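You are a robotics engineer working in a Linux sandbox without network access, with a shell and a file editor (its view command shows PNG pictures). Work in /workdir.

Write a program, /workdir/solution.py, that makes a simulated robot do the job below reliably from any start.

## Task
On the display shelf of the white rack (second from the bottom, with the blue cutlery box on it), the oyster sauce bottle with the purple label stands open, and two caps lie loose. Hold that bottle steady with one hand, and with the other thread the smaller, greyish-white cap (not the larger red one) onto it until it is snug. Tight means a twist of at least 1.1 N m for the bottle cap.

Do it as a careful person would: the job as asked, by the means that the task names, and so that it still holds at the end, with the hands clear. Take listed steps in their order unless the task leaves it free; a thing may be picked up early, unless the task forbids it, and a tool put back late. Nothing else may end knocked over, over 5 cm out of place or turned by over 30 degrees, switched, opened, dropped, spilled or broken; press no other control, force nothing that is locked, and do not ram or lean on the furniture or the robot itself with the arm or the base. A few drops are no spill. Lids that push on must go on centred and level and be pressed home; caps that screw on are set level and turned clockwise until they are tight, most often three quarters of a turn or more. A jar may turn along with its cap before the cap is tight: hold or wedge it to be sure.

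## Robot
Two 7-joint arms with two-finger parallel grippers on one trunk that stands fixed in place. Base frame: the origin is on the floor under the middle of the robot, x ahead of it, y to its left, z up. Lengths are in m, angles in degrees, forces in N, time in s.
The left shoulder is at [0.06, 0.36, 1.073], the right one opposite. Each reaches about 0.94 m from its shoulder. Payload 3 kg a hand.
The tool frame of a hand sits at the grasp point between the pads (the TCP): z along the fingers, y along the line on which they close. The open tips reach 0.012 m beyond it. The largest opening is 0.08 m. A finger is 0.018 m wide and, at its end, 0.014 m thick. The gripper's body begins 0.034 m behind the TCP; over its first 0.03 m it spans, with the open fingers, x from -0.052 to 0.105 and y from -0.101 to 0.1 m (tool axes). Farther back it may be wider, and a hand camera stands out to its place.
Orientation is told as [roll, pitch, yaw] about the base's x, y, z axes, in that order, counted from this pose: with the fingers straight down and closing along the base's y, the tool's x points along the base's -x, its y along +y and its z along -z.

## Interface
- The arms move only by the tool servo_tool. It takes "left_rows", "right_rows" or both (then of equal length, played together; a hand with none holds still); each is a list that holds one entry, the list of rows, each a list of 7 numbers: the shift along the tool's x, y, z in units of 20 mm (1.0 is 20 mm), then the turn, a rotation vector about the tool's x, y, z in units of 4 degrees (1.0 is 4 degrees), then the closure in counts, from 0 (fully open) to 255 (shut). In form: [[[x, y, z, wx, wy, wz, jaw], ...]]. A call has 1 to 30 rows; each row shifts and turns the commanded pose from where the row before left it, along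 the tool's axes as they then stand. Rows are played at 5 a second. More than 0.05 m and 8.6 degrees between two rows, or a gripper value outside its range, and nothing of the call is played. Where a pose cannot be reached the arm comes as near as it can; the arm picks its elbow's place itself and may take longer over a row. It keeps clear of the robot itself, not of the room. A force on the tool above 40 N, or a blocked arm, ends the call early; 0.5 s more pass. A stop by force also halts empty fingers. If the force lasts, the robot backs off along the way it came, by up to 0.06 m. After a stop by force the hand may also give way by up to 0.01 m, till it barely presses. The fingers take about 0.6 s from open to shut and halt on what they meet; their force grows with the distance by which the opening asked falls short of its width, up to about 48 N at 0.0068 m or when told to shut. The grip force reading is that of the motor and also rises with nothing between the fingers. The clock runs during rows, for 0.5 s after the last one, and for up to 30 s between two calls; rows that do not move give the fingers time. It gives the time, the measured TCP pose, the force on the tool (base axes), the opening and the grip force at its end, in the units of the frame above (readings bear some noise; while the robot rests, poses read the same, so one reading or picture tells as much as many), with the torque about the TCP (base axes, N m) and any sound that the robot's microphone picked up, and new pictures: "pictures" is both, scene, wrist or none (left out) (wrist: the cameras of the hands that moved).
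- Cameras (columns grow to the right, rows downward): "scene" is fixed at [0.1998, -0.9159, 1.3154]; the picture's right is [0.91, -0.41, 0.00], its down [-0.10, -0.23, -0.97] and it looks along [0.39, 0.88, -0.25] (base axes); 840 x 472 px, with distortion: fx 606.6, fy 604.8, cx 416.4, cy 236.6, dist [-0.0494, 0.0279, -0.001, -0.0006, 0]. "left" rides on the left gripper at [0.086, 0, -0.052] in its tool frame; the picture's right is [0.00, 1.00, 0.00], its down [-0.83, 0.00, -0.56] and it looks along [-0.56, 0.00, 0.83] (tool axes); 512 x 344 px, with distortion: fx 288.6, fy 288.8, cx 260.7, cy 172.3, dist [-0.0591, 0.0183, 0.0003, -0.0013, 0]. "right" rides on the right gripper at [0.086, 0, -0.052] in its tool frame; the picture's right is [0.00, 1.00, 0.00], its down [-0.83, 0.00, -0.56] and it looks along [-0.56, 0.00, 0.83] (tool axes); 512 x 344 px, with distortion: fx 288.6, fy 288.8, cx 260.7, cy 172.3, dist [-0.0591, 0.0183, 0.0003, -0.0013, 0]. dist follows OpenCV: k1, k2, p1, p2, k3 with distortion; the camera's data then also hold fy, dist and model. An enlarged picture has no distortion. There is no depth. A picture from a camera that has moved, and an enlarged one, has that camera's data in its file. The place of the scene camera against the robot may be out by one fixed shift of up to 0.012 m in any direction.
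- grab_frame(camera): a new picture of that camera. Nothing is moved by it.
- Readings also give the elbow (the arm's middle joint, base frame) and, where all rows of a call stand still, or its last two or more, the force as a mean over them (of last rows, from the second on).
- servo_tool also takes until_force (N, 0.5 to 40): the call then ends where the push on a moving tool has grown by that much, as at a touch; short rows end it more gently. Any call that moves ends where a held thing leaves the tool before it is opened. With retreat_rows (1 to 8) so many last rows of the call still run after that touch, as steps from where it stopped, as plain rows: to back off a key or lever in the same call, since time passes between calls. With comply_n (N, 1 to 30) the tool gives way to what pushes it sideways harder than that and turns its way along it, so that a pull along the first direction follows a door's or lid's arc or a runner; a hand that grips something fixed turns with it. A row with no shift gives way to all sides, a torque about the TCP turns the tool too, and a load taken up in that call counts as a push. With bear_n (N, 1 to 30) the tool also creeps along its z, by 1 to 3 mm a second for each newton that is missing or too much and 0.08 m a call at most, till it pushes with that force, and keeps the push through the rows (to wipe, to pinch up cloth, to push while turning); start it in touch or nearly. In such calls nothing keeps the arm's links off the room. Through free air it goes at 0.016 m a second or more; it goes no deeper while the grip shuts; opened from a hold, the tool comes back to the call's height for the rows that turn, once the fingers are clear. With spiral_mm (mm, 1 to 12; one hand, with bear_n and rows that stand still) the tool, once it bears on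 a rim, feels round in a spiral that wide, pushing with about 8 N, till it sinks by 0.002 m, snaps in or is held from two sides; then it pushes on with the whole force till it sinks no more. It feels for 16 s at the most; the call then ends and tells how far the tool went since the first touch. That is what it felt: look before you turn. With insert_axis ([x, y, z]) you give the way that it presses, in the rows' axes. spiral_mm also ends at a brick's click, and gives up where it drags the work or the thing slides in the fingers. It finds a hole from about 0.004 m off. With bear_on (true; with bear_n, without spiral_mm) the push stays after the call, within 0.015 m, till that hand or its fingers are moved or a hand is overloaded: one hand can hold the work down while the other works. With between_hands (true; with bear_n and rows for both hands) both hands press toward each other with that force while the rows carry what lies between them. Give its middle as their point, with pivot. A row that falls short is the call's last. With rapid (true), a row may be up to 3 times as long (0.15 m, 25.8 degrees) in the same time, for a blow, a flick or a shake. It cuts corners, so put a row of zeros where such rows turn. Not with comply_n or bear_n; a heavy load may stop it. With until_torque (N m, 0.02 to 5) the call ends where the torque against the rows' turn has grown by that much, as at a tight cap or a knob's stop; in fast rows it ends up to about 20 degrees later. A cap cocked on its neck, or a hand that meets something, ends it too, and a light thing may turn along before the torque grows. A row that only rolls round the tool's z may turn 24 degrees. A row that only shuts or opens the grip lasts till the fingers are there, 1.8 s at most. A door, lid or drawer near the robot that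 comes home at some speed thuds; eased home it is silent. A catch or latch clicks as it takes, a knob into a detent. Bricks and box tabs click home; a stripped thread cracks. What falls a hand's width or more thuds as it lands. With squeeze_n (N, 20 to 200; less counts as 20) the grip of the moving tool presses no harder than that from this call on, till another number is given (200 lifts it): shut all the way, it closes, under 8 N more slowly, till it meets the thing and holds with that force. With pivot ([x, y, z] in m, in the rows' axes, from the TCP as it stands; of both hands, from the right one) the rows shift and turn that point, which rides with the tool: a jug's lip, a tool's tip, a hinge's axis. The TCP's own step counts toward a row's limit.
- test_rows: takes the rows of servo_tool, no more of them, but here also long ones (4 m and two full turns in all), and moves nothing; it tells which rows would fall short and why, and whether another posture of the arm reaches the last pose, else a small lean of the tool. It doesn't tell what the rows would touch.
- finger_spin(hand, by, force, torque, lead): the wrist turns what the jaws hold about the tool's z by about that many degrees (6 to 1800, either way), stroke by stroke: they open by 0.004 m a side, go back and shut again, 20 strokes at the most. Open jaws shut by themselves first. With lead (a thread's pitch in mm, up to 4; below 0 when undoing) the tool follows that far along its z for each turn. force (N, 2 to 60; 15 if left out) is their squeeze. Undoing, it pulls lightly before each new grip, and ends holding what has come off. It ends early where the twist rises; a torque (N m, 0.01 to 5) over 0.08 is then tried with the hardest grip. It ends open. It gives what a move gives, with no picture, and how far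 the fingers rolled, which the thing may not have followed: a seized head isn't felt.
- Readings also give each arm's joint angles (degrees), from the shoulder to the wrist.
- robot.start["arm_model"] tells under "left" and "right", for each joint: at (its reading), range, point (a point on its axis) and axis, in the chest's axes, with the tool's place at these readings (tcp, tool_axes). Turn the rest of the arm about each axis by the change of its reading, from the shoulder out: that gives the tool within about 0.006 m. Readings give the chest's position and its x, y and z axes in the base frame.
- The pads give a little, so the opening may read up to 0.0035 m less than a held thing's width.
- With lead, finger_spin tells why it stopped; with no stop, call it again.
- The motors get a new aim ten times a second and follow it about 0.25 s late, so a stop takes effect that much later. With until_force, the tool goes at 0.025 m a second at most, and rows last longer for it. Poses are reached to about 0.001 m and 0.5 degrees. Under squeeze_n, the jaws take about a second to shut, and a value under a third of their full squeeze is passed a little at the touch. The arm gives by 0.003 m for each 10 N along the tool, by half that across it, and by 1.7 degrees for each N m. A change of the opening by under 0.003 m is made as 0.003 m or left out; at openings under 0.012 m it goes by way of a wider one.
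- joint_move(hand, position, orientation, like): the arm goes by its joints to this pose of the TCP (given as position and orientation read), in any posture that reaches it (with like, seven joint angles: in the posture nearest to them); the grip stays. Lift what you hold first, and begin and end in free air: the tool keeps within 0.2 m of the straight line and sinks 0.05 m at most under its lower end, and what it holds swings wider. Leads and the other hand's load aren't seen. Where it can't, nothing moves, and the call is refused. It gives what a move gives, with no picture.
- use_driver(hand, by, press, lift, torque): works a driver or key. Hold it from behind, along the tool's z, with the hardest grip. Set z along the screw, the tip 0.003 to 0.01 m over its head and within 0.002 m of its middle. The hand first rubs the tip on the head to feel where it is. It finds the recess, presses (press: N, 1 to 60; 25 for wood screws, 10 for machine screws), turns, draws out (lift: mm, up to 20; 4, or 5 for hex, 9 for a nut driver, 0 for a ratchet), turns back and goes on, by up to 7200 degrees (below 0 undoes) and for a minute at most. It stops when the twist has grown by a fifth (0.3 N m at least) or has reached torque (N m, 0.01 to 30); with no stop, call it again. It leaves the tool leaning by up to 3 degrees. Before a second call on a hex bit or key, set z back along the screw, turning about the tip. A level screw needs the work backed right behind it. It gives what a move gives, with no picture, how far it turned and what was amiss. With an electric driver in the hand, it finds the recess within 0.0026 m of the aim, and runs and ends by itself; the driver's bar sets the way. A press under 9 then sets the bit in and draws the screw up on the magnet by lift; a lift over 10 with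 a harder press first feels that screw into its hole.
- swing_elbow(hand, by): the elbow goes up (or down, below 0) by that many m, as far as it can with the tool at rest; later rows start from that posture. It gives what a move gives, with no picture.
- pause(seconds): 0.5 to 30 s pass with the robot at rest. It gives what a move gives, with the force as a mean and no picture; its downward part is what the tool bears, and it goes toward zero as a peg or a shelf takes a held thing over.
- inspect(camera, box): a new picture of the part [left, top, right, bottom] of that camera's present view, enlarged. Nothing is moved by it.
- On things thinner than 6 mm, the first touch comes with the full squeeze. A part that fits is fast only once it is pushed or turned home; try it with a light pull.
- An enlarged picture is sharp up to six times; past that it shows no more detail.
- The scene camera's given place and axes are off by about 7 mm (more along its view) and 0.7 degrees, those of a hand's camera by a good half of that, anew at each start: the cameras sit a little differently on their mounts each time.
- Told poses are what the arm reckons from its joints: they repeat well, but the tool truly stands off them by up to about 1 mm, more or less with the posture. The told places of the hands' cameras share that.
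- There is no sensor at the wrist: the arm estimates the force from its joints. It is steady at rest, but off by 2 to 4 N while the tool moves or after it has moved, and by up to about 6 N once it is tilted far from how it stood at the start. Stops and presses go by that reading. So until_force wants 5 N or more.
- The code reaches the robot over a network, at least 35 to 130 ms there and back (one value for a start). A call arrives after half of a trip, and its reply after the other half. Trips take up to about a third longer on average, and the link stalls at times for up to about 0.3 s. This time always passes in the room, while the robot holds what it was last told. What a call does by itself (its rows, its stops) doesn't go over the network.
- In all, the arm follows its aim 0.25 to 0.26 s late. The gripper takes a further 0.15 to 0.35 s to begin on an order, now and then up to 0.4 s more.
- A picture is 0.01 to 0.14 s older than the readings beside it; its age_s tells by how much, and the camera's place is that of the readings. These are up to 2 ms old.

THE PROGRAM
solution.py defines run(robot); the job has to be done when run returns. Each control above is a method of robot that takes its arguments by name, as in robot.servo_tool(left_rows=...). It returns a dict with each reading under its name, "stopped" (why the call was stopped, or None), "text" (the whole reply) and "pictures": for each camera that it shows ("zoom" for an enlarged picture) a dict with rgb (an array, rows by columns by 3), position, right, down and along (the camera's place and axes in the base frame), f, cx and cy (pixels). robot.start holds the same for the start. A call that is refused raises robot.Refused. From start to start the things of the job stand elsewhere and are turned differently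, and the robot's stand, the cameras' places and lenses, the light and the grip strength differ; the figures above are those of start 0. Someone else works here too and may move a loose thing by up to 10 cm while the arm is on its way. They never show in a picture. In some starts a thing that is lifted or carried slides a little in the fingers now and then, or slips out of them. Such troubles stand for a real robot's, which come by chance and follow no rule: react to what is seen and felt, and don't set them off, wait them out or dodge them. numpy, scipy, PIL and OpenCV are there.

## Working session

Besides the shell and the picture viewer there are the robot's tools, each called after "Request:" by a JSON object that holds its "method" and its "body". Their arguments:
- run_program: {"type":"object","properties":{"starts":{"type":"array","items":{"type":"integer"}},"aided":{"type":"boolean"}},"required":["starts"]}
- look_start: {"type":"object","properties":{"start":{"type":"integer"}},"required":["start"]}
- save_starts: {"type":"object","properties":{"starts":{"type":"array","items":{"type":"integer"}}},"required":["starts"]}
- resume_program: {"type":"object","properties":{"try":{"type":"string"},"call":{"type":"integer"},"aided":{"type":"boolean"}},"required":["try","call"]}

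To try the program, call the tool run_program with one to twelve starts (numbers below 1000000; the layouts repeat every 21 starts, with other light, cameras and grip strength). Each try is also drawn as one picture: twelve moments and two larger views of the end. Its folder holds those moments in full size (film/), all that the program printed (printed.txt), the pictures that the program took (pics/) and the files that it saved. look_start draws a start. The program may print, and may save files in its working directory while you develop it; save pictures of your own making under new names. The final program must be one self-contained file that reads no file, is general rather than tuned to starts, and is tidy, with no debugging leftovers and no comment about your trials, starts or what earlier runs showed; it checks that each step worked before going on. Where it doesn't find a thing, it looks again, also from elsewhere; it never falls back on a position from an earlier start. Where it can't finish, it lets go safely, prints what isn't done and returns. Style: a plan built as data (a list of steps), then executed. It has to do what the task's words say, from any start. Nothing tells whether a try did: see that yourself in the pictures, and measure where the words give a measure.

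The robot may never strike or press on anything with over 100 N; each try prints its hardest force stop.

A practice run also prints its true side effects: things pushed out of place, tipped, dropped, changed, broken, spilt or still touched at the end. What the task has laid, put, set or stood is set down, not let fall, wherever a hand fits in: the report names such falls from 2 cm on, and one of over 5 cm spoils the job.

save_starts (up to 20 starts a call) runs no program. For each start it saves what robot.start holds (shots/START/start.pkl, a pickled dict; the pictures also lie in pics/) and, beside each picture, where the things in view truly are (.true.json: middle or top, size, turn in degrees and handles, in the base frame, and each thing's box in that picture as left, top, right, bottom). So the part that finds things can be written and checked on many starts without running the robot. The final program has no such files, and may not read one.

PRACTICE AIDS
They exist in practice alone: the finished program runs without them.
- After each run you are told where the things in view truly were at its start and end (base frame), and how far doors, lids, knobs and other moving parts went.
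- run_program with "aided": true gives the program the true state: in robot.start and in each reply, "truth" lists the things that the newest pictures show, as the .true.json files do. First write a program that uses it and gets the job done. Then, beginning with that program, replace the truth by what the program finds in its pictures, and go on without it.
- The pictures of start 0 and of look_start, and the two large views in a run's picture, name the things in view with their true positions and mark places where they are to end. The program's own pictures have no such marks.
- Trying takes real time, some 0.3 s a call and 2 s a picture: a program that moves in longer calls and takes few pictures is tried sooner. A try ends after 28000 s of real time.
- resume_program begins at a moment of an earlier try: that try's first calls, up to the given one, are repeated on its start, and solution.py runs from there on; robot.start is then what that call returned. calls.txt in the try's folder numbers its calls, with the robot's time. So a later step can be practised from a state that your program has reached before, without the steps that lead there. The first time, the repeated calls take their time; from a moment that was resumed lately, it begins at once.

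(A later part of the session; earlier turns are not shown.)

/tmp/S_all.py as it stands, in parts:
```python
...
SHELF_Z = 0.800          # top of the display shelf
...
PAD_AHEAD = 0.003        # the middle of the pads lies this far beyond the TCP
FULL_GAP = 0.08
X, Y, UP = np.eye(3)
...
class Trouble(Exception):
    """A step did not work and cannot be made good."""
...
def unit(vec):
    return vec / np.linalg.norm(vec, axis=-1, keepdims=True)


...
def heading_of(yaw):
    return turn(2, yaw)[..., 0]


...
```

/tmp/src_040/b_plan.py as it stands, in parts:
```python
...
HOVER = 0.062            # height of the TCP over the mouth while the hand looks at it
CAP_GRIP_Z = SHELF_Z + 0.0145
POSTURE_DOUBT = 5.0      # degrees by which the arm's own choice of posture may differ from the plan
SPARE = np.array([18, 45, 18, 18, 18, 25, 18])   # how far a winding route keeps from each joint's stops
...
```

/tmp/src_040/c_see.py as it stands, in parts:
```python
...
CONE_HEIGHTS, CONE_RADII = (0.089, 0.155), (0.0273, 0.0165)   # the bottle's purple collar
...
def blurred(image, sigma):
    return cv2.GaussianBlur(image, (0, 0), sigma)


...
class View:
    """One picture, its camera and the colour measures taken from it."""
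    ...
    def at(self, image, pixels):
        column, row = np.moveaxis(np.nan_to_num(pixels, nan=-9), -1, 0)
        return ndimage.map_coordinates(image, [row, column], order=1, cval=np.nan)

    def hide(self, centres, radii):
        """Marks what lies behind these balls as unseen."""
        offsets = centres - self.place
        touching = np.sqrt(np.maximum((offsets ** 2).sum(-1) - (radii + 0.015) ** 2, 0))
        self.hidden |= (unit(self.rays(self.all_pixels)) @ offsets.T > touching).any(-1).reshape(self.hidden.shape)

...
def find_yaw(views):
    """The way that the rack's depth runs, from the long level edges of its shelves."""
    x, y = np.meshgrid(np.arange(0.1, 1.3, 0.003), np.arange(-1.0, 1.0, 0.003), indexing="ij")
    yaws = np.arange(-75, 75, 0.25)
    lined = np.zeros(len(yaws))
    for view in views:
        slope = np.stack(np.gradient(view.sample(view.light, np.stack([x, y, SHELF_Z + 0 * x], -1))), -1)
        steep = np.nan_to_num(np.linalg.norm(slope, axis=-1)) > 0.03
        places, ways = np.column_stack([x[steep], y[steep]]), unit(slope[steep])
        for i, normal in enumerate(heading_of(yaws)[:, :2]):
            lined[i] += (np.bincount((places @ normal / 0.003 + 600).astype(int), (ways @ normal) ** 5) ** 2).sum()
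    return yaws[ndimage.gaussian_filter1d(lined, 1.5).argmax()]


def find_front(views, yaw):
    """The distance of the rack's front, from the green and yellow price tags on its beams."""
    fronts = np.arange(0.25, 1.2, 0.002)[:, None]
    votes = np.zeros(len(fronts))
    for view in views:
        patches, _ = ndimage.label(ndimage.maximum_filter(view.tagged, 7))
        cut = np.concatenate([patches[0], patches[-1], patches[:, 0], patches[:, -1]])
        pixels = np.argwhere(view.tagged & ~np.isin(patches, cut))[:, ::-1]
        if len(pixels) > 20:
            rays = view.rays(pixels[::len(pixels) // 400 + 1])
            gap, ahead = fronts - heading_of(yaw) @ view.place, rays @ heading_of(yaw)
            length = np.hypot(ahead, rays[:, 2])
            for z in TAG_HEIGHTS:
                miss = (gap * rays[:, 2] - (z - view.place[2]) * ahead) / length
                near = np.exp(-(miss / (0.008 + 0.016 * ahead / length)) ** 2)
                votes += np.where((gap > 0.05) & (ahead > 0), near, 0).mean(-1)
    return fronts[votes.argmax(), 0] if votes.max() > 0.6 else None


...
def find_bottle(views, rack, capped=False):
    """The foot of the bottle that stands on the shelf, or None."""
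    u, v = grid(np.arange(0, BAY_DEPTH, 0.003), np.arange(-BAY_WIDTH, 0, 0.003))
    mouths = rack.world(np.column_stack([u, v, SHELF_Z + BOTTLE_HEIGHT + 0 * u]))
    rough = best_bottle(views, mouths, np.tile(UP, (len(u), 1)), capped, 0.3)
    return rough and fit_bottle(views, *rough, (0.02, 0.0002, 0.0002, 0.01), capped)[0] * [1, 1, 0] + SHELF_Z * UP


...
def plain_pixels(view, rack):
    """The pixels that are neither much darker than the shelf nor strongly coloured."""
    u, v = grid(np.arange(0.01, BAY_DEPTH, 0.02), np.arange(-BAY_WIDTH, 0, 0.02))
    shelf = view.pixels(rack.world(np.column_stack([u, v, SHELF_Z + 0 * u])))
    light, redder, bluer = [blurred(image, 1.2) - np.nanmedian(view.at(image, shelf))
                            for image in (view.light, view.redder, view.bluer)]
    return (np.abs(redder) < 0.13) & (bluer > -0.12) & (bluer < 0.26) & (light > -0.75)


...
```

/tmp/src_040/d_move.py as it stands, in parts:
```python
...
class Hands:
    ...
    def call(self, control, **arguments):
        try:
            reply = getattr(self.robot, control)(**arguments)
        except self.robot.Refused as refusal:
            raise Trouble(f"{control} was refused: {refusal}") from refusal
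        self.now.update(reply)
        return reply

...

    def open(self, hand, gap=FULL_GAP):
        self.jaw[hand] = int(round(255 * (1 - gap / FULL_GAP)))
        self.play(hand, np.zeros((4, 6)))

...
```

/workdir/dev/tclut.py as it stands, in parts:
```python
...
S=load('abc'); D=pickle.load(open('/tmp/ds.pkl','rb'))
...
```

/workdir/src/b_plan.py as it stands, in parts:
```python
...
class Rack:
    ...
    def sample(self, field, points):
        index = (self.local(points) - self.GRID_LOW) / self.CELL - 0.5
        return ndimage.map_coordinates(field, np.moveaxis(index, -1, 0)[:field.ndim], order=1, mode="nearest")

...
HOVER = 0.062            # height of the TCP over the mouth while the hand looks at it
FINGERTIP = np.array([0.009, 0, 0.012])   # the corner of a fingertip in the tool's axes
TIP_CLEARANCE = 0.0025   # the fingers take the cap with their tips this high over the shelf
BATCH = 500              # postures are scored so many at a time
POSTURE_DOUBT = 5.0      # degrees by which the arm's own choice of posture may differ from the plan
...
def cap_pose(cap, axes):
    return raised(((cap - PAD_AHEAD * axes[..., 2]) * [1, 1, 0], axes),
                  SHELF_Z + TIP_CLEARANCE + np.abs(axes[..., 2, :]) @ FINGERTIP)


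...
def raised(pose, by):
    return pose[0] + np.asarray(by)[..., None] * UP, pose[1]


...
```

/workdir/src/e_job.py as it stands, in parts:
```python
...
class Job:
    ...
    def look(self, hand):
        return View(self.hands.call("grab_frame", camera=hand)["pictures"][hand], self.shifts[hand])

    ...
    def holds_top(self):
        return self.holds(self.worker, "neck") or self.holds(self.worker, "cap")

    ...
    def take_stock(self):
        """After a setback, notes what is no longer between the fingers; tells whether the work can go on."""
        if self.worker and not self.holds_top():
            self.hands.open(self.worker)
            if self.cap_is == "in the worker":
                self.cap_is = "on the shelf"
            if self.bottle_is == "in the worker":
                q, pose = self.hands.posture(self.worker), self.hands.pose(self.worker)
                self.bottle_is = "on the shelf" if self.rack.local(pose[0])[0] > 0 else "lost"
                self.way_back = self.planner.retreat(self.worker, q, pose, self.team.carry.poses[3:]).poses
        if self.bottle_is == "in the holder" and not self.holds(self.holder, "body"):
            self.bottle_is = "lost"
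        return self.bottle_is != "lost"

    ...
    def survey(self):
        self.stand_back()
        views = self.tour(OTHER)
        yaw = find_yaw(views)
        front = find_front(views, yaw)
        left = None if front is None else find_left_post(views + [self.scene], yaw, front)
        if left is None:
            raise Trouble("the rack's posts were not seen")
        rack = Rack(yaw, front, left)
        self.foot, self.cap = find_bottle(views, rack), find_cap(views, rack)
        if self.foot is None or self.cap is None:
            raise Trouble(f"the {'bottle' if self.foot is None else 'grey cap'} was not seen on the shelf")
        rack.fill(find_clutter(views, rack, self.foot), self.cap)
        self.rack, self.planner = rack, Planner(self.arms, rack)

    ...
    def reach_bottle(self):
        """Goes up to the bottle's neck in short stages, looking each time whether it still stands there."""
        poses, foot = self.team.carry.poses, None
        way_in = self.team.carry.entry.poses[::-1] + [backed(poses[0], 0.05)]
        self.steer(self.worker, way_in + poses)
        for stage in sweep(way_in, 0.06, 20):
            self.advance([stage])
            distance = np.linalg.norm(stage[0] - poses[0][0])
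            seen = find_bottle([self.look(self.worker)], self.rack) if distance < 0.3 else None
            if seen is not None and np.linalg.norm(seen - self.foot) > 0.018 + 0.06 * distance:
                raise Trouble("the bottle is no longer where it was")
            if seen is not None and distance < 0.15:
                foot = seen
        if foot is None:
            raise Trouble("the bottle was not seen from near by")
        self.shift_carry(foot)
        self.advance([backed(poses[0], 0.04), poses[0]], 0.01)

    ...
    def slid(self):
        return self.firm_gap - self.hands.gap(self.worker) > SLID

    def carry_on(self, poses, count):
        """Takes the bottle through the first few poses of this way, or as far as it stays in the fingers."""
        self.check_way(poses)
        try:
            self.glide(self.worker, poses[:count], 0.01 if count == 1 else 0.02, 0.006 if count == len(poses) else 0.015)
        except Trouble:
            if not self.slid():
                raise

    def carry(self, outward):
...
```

```bash
cd /workdir && python3 - <<'E'
p='src/b_plan.py'; s=open(p).read()
s=s.replace('''FINGERTIP = np.array([0.009, 0, 0.012])   # the corner of a fingertip in the tool's axes
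TIP_CLEARANCE = 0.0025   # the fingers take the cap with their tips this high over the shelf
''','''CAP_GRIP_Z = SHELF_Z + 0.0145
''')
s=s.replace('''    return raised(((cap - PAD_AHEAD * axes[..., 2]) * [1, 1, 0], axes),
                  SHELF_Z + TIP_CLEARANCE + np.abs(axes[..., 2, :]) @ FINGERTIP)
''','''    return (cap - PAD_AHEAD * axes[..., 2]) * [1, 1, 0] + CAP_GRIP_Z * UP, axes
''')
open(p,'w').write(s)

p='src/c_see.py'; s=open(p).read()
old=s[s.index("    lined = np.zeros(len(yaws))\n"):s.index("def find_front")]
s=s.replace(old,'''    votes = np.zeros(len(yaws))
    for view in views:
        slope = np.stack(np.gradient(view.sample(view.light, np.stack([x, y, SHELF_Z + 0 * x], -1))), -1)
        steep = np.nan_to_num(np.linalg.norm(slope, axis=-1)) > 0.03
        places, ways = np.column_stack([x[steep], y[steep]]), unit(slope[steep])
        lined = [(np.bincount((places @ normal / 0.003 + 600).astype(int), (ways @ normal) ** 5) ** 2).sum()
                 for normal in heading_of(yaws)[:, :2]]
        lined = ndimage.gaussian_filter1d(np.array(lined, float), 1.5)
        votes += lined / (lined.max() + 1)
    return yaws[votes.argmax()]


''')
s=s.replace('''    light, redder, bluer = [blurred(image, 1.2) - np.nanmedian(view.at(image, shelf))
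                            for image''','''    light, redder, bluer = [blurred(image, 1.2) - np.nanmedian(np.append(view.at(image, shelf), image.mean()))
                            for image''')
s=s.replace('''    def hide(self, centres, radii):''','''    def shows(self, points):
        return np.isfinite(self.sample(self.light, points)).all()

    def hide(self, centres, radii):''')
open(p,'w').write(s)

p='src/d_move.py'; s=open(p).read()
s=s.replace('''    def open(self, hand, gap=FULL_GAP):''','''    def settle(self):
        """Gives fingers that have lost their hold the time to show it."""
        self.call("pause", seconds=1)

    def open(self, hand, gap=FULL_GAP):''')
open(p,'w').write(s)

p='src/e_job.py'; s=open(p).read()
s=s.replace('''        if self.worker and not self.holds_top():
''','''        self.hands.settle()
        if self.worker and not self.holds_top():
''')
s=s.replace('''        except Trouble:
            if not self.slid():
''','''        except Trouble:
            self.hands.settle()
            if not self.slid():
''')
s=s.replace('''            seen = find_bottle([self.look(self.worker)], self.rack) if distance < 0.3 else None
            if seen is not None and np.linalg.norm(seen - self.foot) > 0.018 + 0.06 * distance:
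                raise Trouble("the bottle is no longer where it was")
            if seen is not None and distance < 0.15:
                foot = seen
''','''            view = self.look(self.worker) if distance < 0.3 else None
            seen = view and find_bottle([view], self.rack)
            if seen is None:
                continue
            if np.linalg.norm(seen - self.foot) < 0.018 + 0.06 * distance:
                foot = seen if distance < 0.15 else foot
            elif view.shows(seen + np.outer(CONE_HEIGHTS, UP)):
                raise Trouble("the bottle is no longer where it was")
''')
s=s.replace("        yaw = find_yaw(views)\n","        yaw = find_yaw(views + self.views)\n")
open(p,'w').write(s)
E
dev/mk.sh trace.py; cat > dev/t43.py <<'E'
from tclut import *
import glob,json
np.set_printoptions(suppress=True,linewidth=200,precision=2)
E_=[]
for f in sorted(glob.glob('/workdir/runs/0[34]*/pics/000_left.png'))[int(sys.argv[1])::2]:
    s=int(f.split('start')[1].split('/')[0]); V=[S.View(pic(f)),S.View(pic(f.replace('left','right')))]
    if not (np.abs(V[0].axes[2,2]+.83)<.02): continue
    E_.append((s,float(S.find_yaw(V)-LAY[str(s%21)]['yaw'])))
print(len(E_),[e for e in E_ if abs(e[1])>1])
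E
time dev/pp.sh t43.py 0 1
```

```text
15 []
14 []
real	0m25.828s
user	0m49.706s
sys	0m0.407s
```

Request:
{"method": "run_program", "body": {"starts": [148,149,150,151,152,154,155,156], "aided": true}}

```text
start 148: the program ran to its end; ended at 520 s after 340 calls; force stops 0; side effects: none; picture: runs/044_start148/film.png
truly, at the start (base frame, m): oyster sauce bottle middle [0.801, 0.036, 0.89], turned 138.0 degrees; magnetic price tag middle [0.547, -0.154, 1.215], turned -90.0 degrees; magnetic price tag middle [0.547, 0.25, 1.215], turned -90.0 degrees; magnetic price tag middle [0.547, -0.34, 1.215], turned -90.0 degrees; sugar jar middle [0.639, -0.341, 1.283], turned -88.0 degrees; rice vinegar bottle middle [0.634, 0.01, 1.357], turned -77.0 degrees; light soy sauce bottle middle [0.635, 0.246, 1.357], turned -77.0 degrees; dark soy sauce bottle middle [0.638, 0.135, 1.357], turned -89.0 degrees; oyster sauce bottle middle [0.745, -0.104, 1.326], turned -90.0 degrees; magnetic price tag middle [0.547, -0.458, 1.215], turned -90.0 degrees; rice vinegar bottle middle [0.742, 0.011, 1.357], turned -87.0 degrees; msg seasoning jar middle [0.633, -0.458, 1.307], turned -85.0 degrees; light soy sauce bottle middle [0.746, 0.253, 1.357], turned -93.0 degrees; dark soy sauce bottle middle [0.745, 0.129, 1.357], turned -92.0 degrees; display cutlery box lid middle [0.736, 0.276, 0.868], turned to -0.0 degrees (shut 0.0, open 110.0); magnetic price tag middle [0.547, 0.052, 0.772], turned -90.0 degrees
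truly, at the end (base frame, m): oyster sauce bottle middle [0.8, 0.04, 0.89], turned 121.0 degrees; magnetic price tag middle [0.547, 0.052, 0.772], turned -90.0 degrees; magnetic price tag middle [0.547, 0.132, 1.215], turned -90.0 degrees; magnetic price tag middle [0.547, 0.014, 1.215], turned -90.0 degrees; magnetic price tag middle [0.547, 0.25, 1.215], turned -90.0 degrees; display cutlery box lid middle [0.736, 0.276, 0.868], turned to -0.0 degrees (shut 0.0, open 110.0); bottle cap middle [0.8, 0.04, 0.977], turned -115.0 degrees; cutlery box middle [0.736, 0.276, 0.831], turned -85.0 degrees; magnetic price tag middle [0.547, -0.154, 1.215], turned -90.0 degrees; magnetic price tag middle [0.547, -0.232, 0.762], turned -90.0 degrees; jar lid middle [0.62, -0.25, 0.81], turned -90.0 degrees; dark soy sauce bottle middle [0.638, 0.135, 1.357], turned -89.0 degrees; rice vinegar bottle middle [0.634, 0.01, 1.357], turned -77.0 degrees; oyster sauce bottle middle [0.636, -0.108, 1.326], turned -100.0 degrees; light soy sauce bottle middle [0.635, 0.246, 1.357], turned -77.0 degrees; bottle cap middle [0.839, -0.086, 0.831], turned 150.0 degrees
truly, parts that move: display cutlery box lid turns from 0 (shut) to 110 (open) degrees: -0 at the start, -0 to -0 on the way, -0 at the end; display carton flap turns from 0 (shut) to 170 (open) degrees: -0 at the start, -0 to -0 on the way, -0 at the end
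The cap took a twist of 1.26 N m.
The cap is tight and the bottle stands in its place.

start 149: the program ran to its end; ended at 355 s after 236 calls; force stops 0; side effects: none; picture: runs/044_start149/film.png
truly, at the start (base frame, m): oyster sauce bottle middle [0.456, -0.51, 0.89], turned -31.0 degrees; magnetic price tag middle [0.384, -0.531, 1.215], turned -135.0 degrees; magnetic price tag middle [0.503, -0.412, 1.215], turned -135.0 degrees; oyster sauce bottle middle [0.48, -0.561, 1.326], turned -145.0 degrees; magnetic price tag middle [0.253, -0.663, 1.215], turned -135.0 degrees; oyster sauce bottle middle [0.398, -0.639, 1.326], turned -134.0 degrees; magnetic price tag middle [0.586, -0.329, 1.215], turned -135.0 degrees; rice vinegar bottle middle [0.562, -0.476, 1.357], turned -122.0 degrees; bottle cap middle [0.48, -0.561, 1.413], turned -145.0 degrees; bottle cap middle [0.398, -0.639, 1.413], turned -134.0 degrees; sugar jar middle [0.316, -0.728, 1.283], turned -133.0 degrees; jar lid middle [0.316, -0.728, 1.324], turned -133.0 degrees; dark soy sauce bottle middle [0.652, -0.391, 1.357], turned -134.0 degrees; bottle cap middle [0.562, -0.476, 1.47], turned -122.0 degrees; magnetic price tag middle [0.67, -0.245, 1.215], turned -135.0 degrees; rice vinegar bottle middle [0.639, -0.553, 1.357], turned -132.0 degrees
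truly, at the end (base frame, m): oyster sauce bottle middle [0.456, -0.509, 0.89], turned -32.0 degrees; bottle cap middle [0.456, -0.509, 0.977], turned 138.0 degrees; magnetic price tag middle [0.503, -0.412, 1.215], turned -135.0 degrees; magnetic price tag middle [0.53, -0.385, 0.772], turned -135.0 degrees; magnetic price tag middle [0.384, -0.531, 1.215], turned -135.0 degrees; magnetic price tag middle [0.586, -0.329, 1.215], turned -135.0 degrees; magnetic price tag middle [0.329, -0.586, 0.762], turned -135.0 degrees; jar lid middle [0.368, -0.65, 0.81], turned -135.0 degrees; oyster sauce bottle middle [0.48, -0.561, 1.326], turned -145.0 degrees; magnetic price tag middle [0.253, -0.663, 1.215], turned -135.0 degrees; magnetic price tag middle [0.67, -0.245, 1.215], turned -135.0 degrees; rice vinegar bottle middle [0.562, -0.476, 1.357], turned -122.0 degrees; light soy sauce bottle middle [0.53, -0.719, 0.831], turned 105.0 degrees; oyster sauce bottle middle [0.398, -0.639, 1.326], turned -134.0 degrees; jar lid middle [0.335, -0.796, 0.888], turned -137.0 degrees; dark soy sauce bottle middle [0.652, -0.391, 1.357], turned -134.0 degrees
truly, parts that move: display cutlery box lid turns from 0 (shut) to 110 (open) degrees: -0 at the start, -0 to -0 on the way, -0 at the end; display carton flap turns from 0 (shut) to 170 (open) degrees: -0 at the start, -0 to -0 on the way, -0 at the end
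The cap took a twist of 1.28 N m.
The cap is tight and the bottle stands in its place.

start 150: the program ran to its end; ended at 471 s after 316 calls; force stops 0; side effects: none; picture: runs/044_start150/film.png
truly, at the start (base frame, m): oyster sauce bottle middle [0.896, -0.035, 0.89], turned 60.0 degrees; magnetic price tag middle [0.697, 0.1, 1.215], turned -90.0 degrees; magnetic price tag middle [0.697, -0.304, 1.215], turned -90.0 degrees; magnetic price tag middle [0.697, -0.018, 1.215], turned -90.0 degrees; magnetic price tag middle [0.697, -0.136, 1.215], turned -90.0 degrees; light soy sauce bottle middle [0.785, 0.096, 1.357], turned -77.0 degrees; magnetic price tag middle [0.697, -0.49, 1.215], turned -90.0 degrees; dark soy sauce bottle middle [0.788, -0.015, 1.357], turned -89.0 degrees; oyster sauce bottle middle [0.786, -0.258, 1.326], turned -100.0 degrees; oyster sauce bottle middle [0.783, -0.371, 1.326], turned -89.0 degrees; rice vinegar bottle middle [0.784, -0.14, 1.357], turned -77.0 degrees; sugar jar middle [0.789, -0.491, 1.283], turned -88.0 degrees; dark soy sauce bottle middle [0.895, -0.021, 1.357], turned -92.0 degrees; magnetic price tag middle [0.697, -0.608, 1.215], turned -90.0 degrees; display cutlery box lid middle [0.886, 0.126, 0.868], turned to -0.0 degrees (shut 0.0, open 110.0); oyster sauce bottle middle [0.895, -0.254, 1.326], turned -90.0 degrees
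truly, at the end (base frame, m): oyster sauce bottle middle [0.899, -0.037, 0.89], turned 52.0 degrees; magnetic price tag middle [0.697, -0.098, 0.772], turned -90.0 degrees; magnetic price tag middle [0.697, -0.018, 1.215], turned -90.0 degrees; magnetic price tag middle [0.697, 0.1, 1.215], turned -90.0 degrees; bottle cap middle [0.899, -0.037, 0.977], turned -111.0 degrees; magnetic price tag middle [0.697, -0.136, 1.215], turned -90.0 degrees; display cutlery box lid middle [0.886, 0.126, 0.868], turned to -0.0 degrees (shut 0.0, open 110.0); cutlery box middle [0.886, 0.126, 0.831], turned -85.0 degrees; dark soy sauce bottle middle [0.788, -0.015, 1.357], turned -89.0 degrees; magnetic price tag middle [0.697, -0.304, 1.215], turned -90.0 degrees; light soy sauce bottle middle [0.785, 0.096, 1.357], turned -77.0 degrees; rice vinegar bottle middle [0.784, -0.14, 1.357], turned -77.0 degrees
truly, parts that move: display cutlery box lid turns from 0 (shut) to 110 (open) degrees: -0 at the start, -0 to -0 on the way, -0 at the end
The cap took a twist of 1.27 N m.
The cap is tight and the bottle stands in its place.

start 151: the program ran to its end; ended at 401 s after 263 calls; force stops 0; side effects: none; picture: runs/044_start151/film.png
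truly, at the start (base frame, m): oyster sauce bottle middle [0.696, -0.163, 0.89], turned -74.0 degrees; magnetic price tag middle [0.597, 0.132, 1.215], turned -90.0 degrees; magnetic price tag middle [0.597, 0.25, 1.215], turned -90.0 degrees; dark soy sauce bottle middle [0.688, 0.134, 1.357], turned -89.0 degrees; rice vinegar bottle middle [0.684, 0.01, 1.357], turned -77.0 degrees; light soy sauce bottle middle [0.685, 0.246, 1.357], turned -77.0 degrees; dark soy sauce bottle middle [0.795, 0.129, 1.357], turned -92.0 degrees; oyster sauce bottle middle [0.686, -0.108, 1.326], turned -100.0 degrees; bottle cap middle [0.688, 0.134, 1.47], turned -89.0 degrees; light soy sauce bottle middle [0.796, 0.253, 1.357], turned -93.0 degrees; bottle cap middle [0.686, -0.108, 1.413], turned -100.0 degrees; oyster sauce bottle middle [0.795, -0.104, 1.326], turned -90.0 degrees; bottle cap middle [0.795, 0.129, 1.47], turned -92.0 degrees; bottle cap middle [0.796, 0.253, 1.47], turned -93.0 degrees; bottle cap middle [0.795, -0.104, 1.413], turned -90.0 degrees; magnetic price tag middle [0.597, 0.052, 0.772], turned -90.0 degrees
truly, at the end (base frame, m): oyster sauce bottle middle [0.694, -0.163, 0.89], turned -113.0 degrees; bottle cap middle [0.694, -0.163, 0.977], turned -22.0 degrees; jar lid middle [0.67, -0.25, 0.81], turned -90.0 degrees; magnetic price tag middle [0.597, -0.232, 0.762], turned -90.0 degrees; magnetic price tag middle [0.597, 0.052, 0.772], turned -90.0 degrees; magnetic price tag middle [0.597, -0.154, 1.215], turned -90.0 degrees; magnetic price tag middle [0.597, 0.014, 1.215], turned -90.0 degrees; magnetic price tag middle [0.597, -0.34, 1.215], turned -90.0 degrees; jar lid middle [0.75, -0.376, 0.888], turned -92.0 degrees; light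 soy sauce bottle middle [0.833, -0.184, 0.831], turned 150.0 degrees; sugar jar middle [0.75, -0.376, 0.847], turned -92.0 degrees; display cutlery box lid middle [0.786, 0.275, 0.868], turned to -0.0 degrees (shut 0.0, open 110.0); magnetic price tag middle [0.597, 0.25, 1.215], turned -90.0 degrees; magnetic price tag middle [0.597, 0.132, 1.215], turned -90.0 degrees; cutlery box middle [0.786, 0.276, 0.831], turned -86.0 degrees; oyster sauce bottle middle [0.683, -0.221, 1.326], turned -89.0 degrees
truly, parts that move: display cutlery box lid turns from 0 (shut) to 110 (open) degrees: -0 at the start, -0 to -0 on the way, -0 at the end
The cap took a twist of 1.26 N m.
The cap is tight and the bottle stands in its place.

start 152: the program ran to its end; ended at 428 s after 292 calls; force stops 0; side effects: none; picture: runs/044_start152/film.png
truly, at the start (base frame, m): oyster sauce bottle middle [0.859, -0.056, 0.89], turned 44.0 degrees; magnetic price tag middle [0.647, -0.254, 1.215], turned -90.0 degrees; magnetic price tag middle [0.647, 0.15, 1.215], turned -90.0 degrees; magnetic price tag middle [0.647, 0.032, 1.215], turned -90.0 degrees; magnetic price tag middle [0.647, -0.44, 1.215], turned -90.0 degrees; magnetic price tag middle [0.647, -0.086, 1.215], turned -90.0 degrees; oyster sauce bottle middle [0.733, -0.321, 1.326], turned -89.0 degrees; oyster sauce bottle middle [0.736, -0.208, 1.326], turned -100.0 degrees; light soy sauce bottle middle [0.735, 0.146, 1.357], turned -77.0 degrees; sugar jar middle [0.739, -0.441, 1.283], turned -88.0 degrees; rice vinegar bottle middle [0.734, -0.09, 1.357], turned -77.0 degrees; jar lid middle [0.739, -0.441, 1.324], turned -88.0 degrees; dark soy sauce bottle middle [0.738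, 0.035, 1.357], turned -89.0 degrees; oyster sauce bottle middle [0.845, -0.204, 1.326], turned -90.0 degrees; light soy sauce bottle middle [0.846, 0.153, 1.357], turned -93.0 degrees; rice vinegar bottle middle [0.842, -0.089, 1.357], turned -87.0 degrees
truly, at the end (base frame, m): oyster sauce bottle middle [0.86, -0.058, 0.89], turned 37.0 degrees; magnetic price tag middle [0.647, -0.048, 0.772], turned -90.0 degrees; bottle cap middle [0.86, -0.058, 0.977], turned -28.0 degrees; display cutlery box lid middle [0.836, 0.176, 0.868], turned to -0.0 degrees (shut 0.0, open 110.0); cutlery box middle [0.836, 0.176, 0.831], turned -85.0 degrees; light soy sauce bottle middle [0.883, -0.284, 0.831], turned 150.0 degrees
truly, parts that move: display cutlery box lid turns from 0 (shut) to 110 (open) degrees: -0 at the start, -0 to -0 on the way, -0 at the end
The cap took a twist of 1.27 N m.
The cap is tight and the bottle stands in its place.

start 154: the program ran to its end; ended at 411 s after 287 calls; force stops 0; side effects: none; picture: runs/044_start154/film.png
truly, at the start (base frame, m): oyster sauce bottle middle [0.784, -0.048, 0.89], turned -159.0 degrees; magnetic price tag middle [0.697, -0.304, 1.215], turned -90.0 degrees; magnetic price tag middle [0.697, -0.136, 1.215], turned -90.0 degrees; magnetic price tag middle [0.697, -0.018, 1.215], turned -90.0 degrees; oyster sauce bottle middle [0.786, -0.258, 1.326], turned -100.0 degrees; magnetic price tag middle [0.697, -0.49, 1.215], turned -90.0 degrees; light soy sauce bottle middle [0.785, 0.096, 1.357], turned -77.0 degrees; rice vinegar bottle middle [0.784, -0.14, 1.357], turned -77.0 degrees; oyster sauce bottle middle [0.783, -0.371, 1.326], turned -89.0 degrees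; dark soy sauce bottle middle [0.788, -0.015, 1.357], turned -89.0 degrees; bottle cap middle [0.786, -0.258, 1.413], turned -100.0 degrees; sugar jar middle [0.789, -0.491, 1.283], turned -88.0 degrees; bottle cap middle [0.783, -0.371, 1.413], turned -89.0 degrees; bottle cap middle [0.785, 0.096, 1.47], turned -77.0 degrees; oyster sauce bottle middle [0.895, -0.254, 1.326], turned -90.0 degrees; jar lid middle [0.789, -0.491, 1.324], turned -88.0 degrees
truly, at the end (base frame, m): oyster sauce bottle middle [0.787, -0.05, 0.89], turned -168.0 degrees; bottle cap middle [0.787, -0.05, 0.977], turned -163.0 degrees; magnetic price tag middle [0.697, -0.098, 0.772], turned -90.0 degrees; magnetic price tag middle [0.697, -0.018, 1.215], turned -90.0 degrees; magnetic price tag middle [0.697, -0.136, 1.215], turned -90.0 degrees; magnetic price tag middle [0.697, 0.1, 1.215], turned -90.0 degrees; display cutlery box lid middle [0.886, 0.126, 0.868], turned to -0.0 degrees (shut 0.0, open 110.0); cutlery box middle [0.886, 0.126, 0.831], turned -85.0 degrees; magnetic price tag middle [0.697, -0.304, 1.215], turned -90.0 degrees; dark soy sauce bottle middle [0.788, -0.015, 1.357], turned -89.0 degrees; rice vinegar bottle middle [0.784, -0.14, 1.357], turned -77.0 degrees; light soy sauce bottle middle [0.785, 0.096, 1.357], turned -77.0 degrees; magnetic price tag middle [0.697, -0.382, 0.762], turned -90.0 degrees; jar lid middle [0.77, -0.4, 0.81], turned -90.0 degrees; oyster sauce bottle middle [0.786, -0.258, 1.326], turned -100.0 degrees
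truly, parts that move: display cutlery box lid turns from 0 (shut) to 110 (open) degrees: -0 at the start, -0 to -0 on the way, -0 at the end
The cap took a twist of 1.29 N m.
The cap is tight and the bottle stands in its place.

start 155: the program ran to its end; ended at 496 s after 344 calls; force stops 0; side effects: none; picture: runs/044_start155/film.png
truly, at the start (base frame, m): oyster sauce bottle middle [0.954, 0.135, 0.89], turned -125.0 degrees; magnetic price tag middle [0.597, -0.104, 1.215], turned -90.0 degrees; magnetic price tag middle [0.597, -0.29, 1.215], turned -90.0 degrees; magnetic price tag middle [0.597, 0.064, 1.215], turned -90.0 degrees; oyster sauce bottle middle [0.683, -0.171, 1.326], turned -89.0 degrees; oyster sauce bottle middle [0.686, -0.058, 1.326], turned -100.0 degrees; sugar jar middle [0.689, -0.291, 1.283], turned -88.0 degrees; magnetic price tag middle [0.597, -0.408, 1.215], turned -90.0 degrees; light soy sauce bottle middle [0.685, 0.296, 1.357], turned -77.0 degrees; rice vinegar bottle middle [0.684, 0.06, 1.357], turned -77.0 degrees; dark soy sauce bottle middle [0.688, 0.185, 1.357], turned -89.0 degrees; oyster sauce bottle middle [0.795, -0.054, 1.326], turned -90.0 degrees; jar lid middle [0.67, -0.2, 0.81], turned -90.0 degrees; magnetic price tag middle [0.597, -0.526, 1.215], turned -90.0 degrees; magnetic price tag middle [0.597, -0.182, 0.762], turned -90.0 degrees; jar lid middle [0.75, -0.326, 0.888], turned -92.0 degrees
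truly, at the end (base frame, m): oyster sauce bottle middle [0.953, 0.135, 0.89], turned -128.0 degrees; magnetic price tag middle [0.597, -0.182, 0.762], turned -90.0 degrees; jar lid middle [0.67, -0.2, 0.81], turned -90.0 degrees; jar lid middle [0.75, -0.326, 0.888], turned -92.0 degrees; sugar jar middle [0.75, -0.326, 0.847], turned -92.0 degrees; jar lid middle [0.758, -0.399, 0.932], turned -104.0 degrees; magnetic price tag middle [0.597, -0.29, 1.215], turned -90.0 degrees; msg seasoning jar middle [0.758, -0.399, 0.871], turned -104.0 degrees; display cutlery box lid middle [0.786, 0.326, 0.868], turned to -0.0 degrees (shut 0.0, open 110.0); cutlery box middle [0.786, 0.326, 0.831], turned -85.0 degrees; magnetic price tag middle [0.597, 0.3, 1.215], turned -90.0 degrees; magnetic price tag middle [0.597, -0.408, 1.215], turned -90.0 degrees; magnetic price tag middle [0.597, -0.104, 1.215], turned -90.0 degrees; bamboo salt jar middle [0.761, -0.464, 0.854], turned -104.0 degrees; magnetic price tag middle [0.597, 0.102, 0.772], turned -90.0 degrees; light soy sauce bottle middle [0.833, -0.134, 0.831], turned 150.0 degrees
truly, parts that move: display cutlery box lid turns from 0 (shut) to 110 (open) degrees: -0 at the start, -0 to -0 on the way, -0 at the end
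The cap took a twist of 1.35 N m.
The cap is tight and the bottle stands in its place.

start 156: the program ran to its end; ended at 463 s after 304 calls; force stops 0; side effects: none; picture: runs/044_start156/film.png
truly, at the start (base frame, m): oyster sauce bottle middle [0.868, -0.533, 0.89], turned 93.0 degrees; magnetic price tag middle [0.49, -0.425, 1.215], turned -135.0 degrees; magnetic price tag middle [0.359, -0.556, 1.215], turned -135.0 degrees; oyster sauce bottle middle [0.504, -0.533, 1.326], turned -134.0 degrees; magnetic price tag middle [0.275, -0.64, 1.215], turned -135.0 degrees; sugar jar middle [0.423, -0.622, 1.283], turned -133.0 degrees; oyster sauce bottle middle [0.586, -0.455, 1.326], turned -145.0 degrees; jar lid middle [0.423, -0.622, 1.324], turned -133.0 degrees; msg seasoning jar middle [0.336, -0.7, 1.307], turned -130.0 degrees; rice vinegar bottle middle [0.668, -0.37, 1.357], turned -122.0 degrees; sugar jar middle [0.502, -0.698, 1.283], turned -135.0 degrees; dark soy sauce bottle middle [0.758, -0.285, 1.357], turned -134.0 degrees; oyster sauce bottle middle [0.665, -0.529, 1.326], turned -135.0 degrees; light soy sauce bottle middle [0.836, -0.204, 1.357], turned -122.0 degrees; jar lid middle [0.502, -0.698, 1.324], turned -135.0 degrees; jar lid middle [0.474, -0.544, 0.81], turned -135.0 degrees
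truly, at the end (base frame, m): oyster sauce bottle middle [0.868, -0.533, 0.89], turned 89.0 degrees; magnetic price tag middle [0.776, -0.139, 1.215], turned -135.0 degrees; magnetic price tag middle [0.692, -0.223, 1.215], turned -135.0 degrees; magnetic price tag middle [0.609, -0.306, 1.215], turned -135.0 degrees; light soy sauce bottle middle [0.836, -0.204, 1.357], turned -122.0 degrees; dark soy sauce bottle middle [0.758, -0.285, 1.357], turned -134.0 degrees; magnetic price tag middle [0.636, -0.279, 0.772], turned -135.0 degrees; rice vinegar bottle middle [0.668, -0.37, 1.357], turned -122.0 degrees
truly, parts that move: display cutlery box lid turns from 0 (shut) to 110 (open) degrees: -0 at the start, -0 to -0 on the way, -0 at the end; display carton flap turns from 0 (shut) to 170 (open) degrees: -0 at the start, -0 to -0 on the way, -0 at the end
Could not find the bottle and the cap: the bottle was not seen on the shelf
The cap took a twist of 1.37 N m.
The cap is tight and the bottle stands in its place.
```

```bash
cd /workdir && ls && ls dev src && wc -l src/* && cat dev/mk.sh
```

```text
dev
pics
runs
shots
solution.py
src
start0
dev:
S_follow.py
cmpq.py
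draw.py
exp1.py
exp10.py
exp11.py
exp12.py
exp13.py
exp2.py
exp3.py
exp4.py
exp5.py
exp6.py
exp7.py
exp8.py
exp9.py
exp_common.py
heights.py
held.py
held2.py
held3.py
held4.py
hops.py
kin.py
known.py
layouts.json
lg.sh
lg2.sh
load.py
m.png
m.py
mk.sh
mkds.py
mont.py
mont2.py
moved.py
ns.py
ns2.py
ns3.py
ns4.py
ns5.py
ns6.py
ns7.py
ns8.py
ns9.py
ortho.png
ortho.py
ortho_p.py
ov.py
ovb.py
pp.sh
racks.py
rp.py
scene_0.png
scene_12.png
scene_16.png
scene_20.png
scene_4.png
scene_8.png
sing.py
slide.py
sph.py
sv.py
t1.py
t10.py
t11.py
t12.py
t13.py
t14.py
t15.py
t16.py
t17.py
t18.py
t19.py
t2.py
t20.py
t21.py
t22.py
t23.py
t24.py
t25.py
t26.py
t27.py
t28.py
t3.py
t30.py
t31.py
t32.py
t33.py
t34.py
t35.py
t36.py
t37.py
t38.py
t39.py
t4.py
t40.py
t41.py
t42.py
t43.py
t5.py
t6.py
t7.py
t8.py
t9.py
tclut.py
tdeep.py
tplan.py
trace.py
troute.py
tsee.py
tw.py
tw2.py
wrist_0.png
wrist_14.png
wrist_7.png

src:
a_geom.py
b_plan.py
c_see.py
d_move.py
e_job.py
  236 src/a_geom.py
  496 src/b_plan.py
  349 src/c_see.py
   88 src/d_move.py
  626 src/e_job.py
 1795 total
#!/bin/bash
# usage: mk.sh [dev files...]
cd /workdir; cat src/[a-e]_*.py > solution.py; for f in "$@"; do cat dev/$f >> solution.py; done; python3 -c "import ast;ast.parse(open('/workdir/solution.py').read())"
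```

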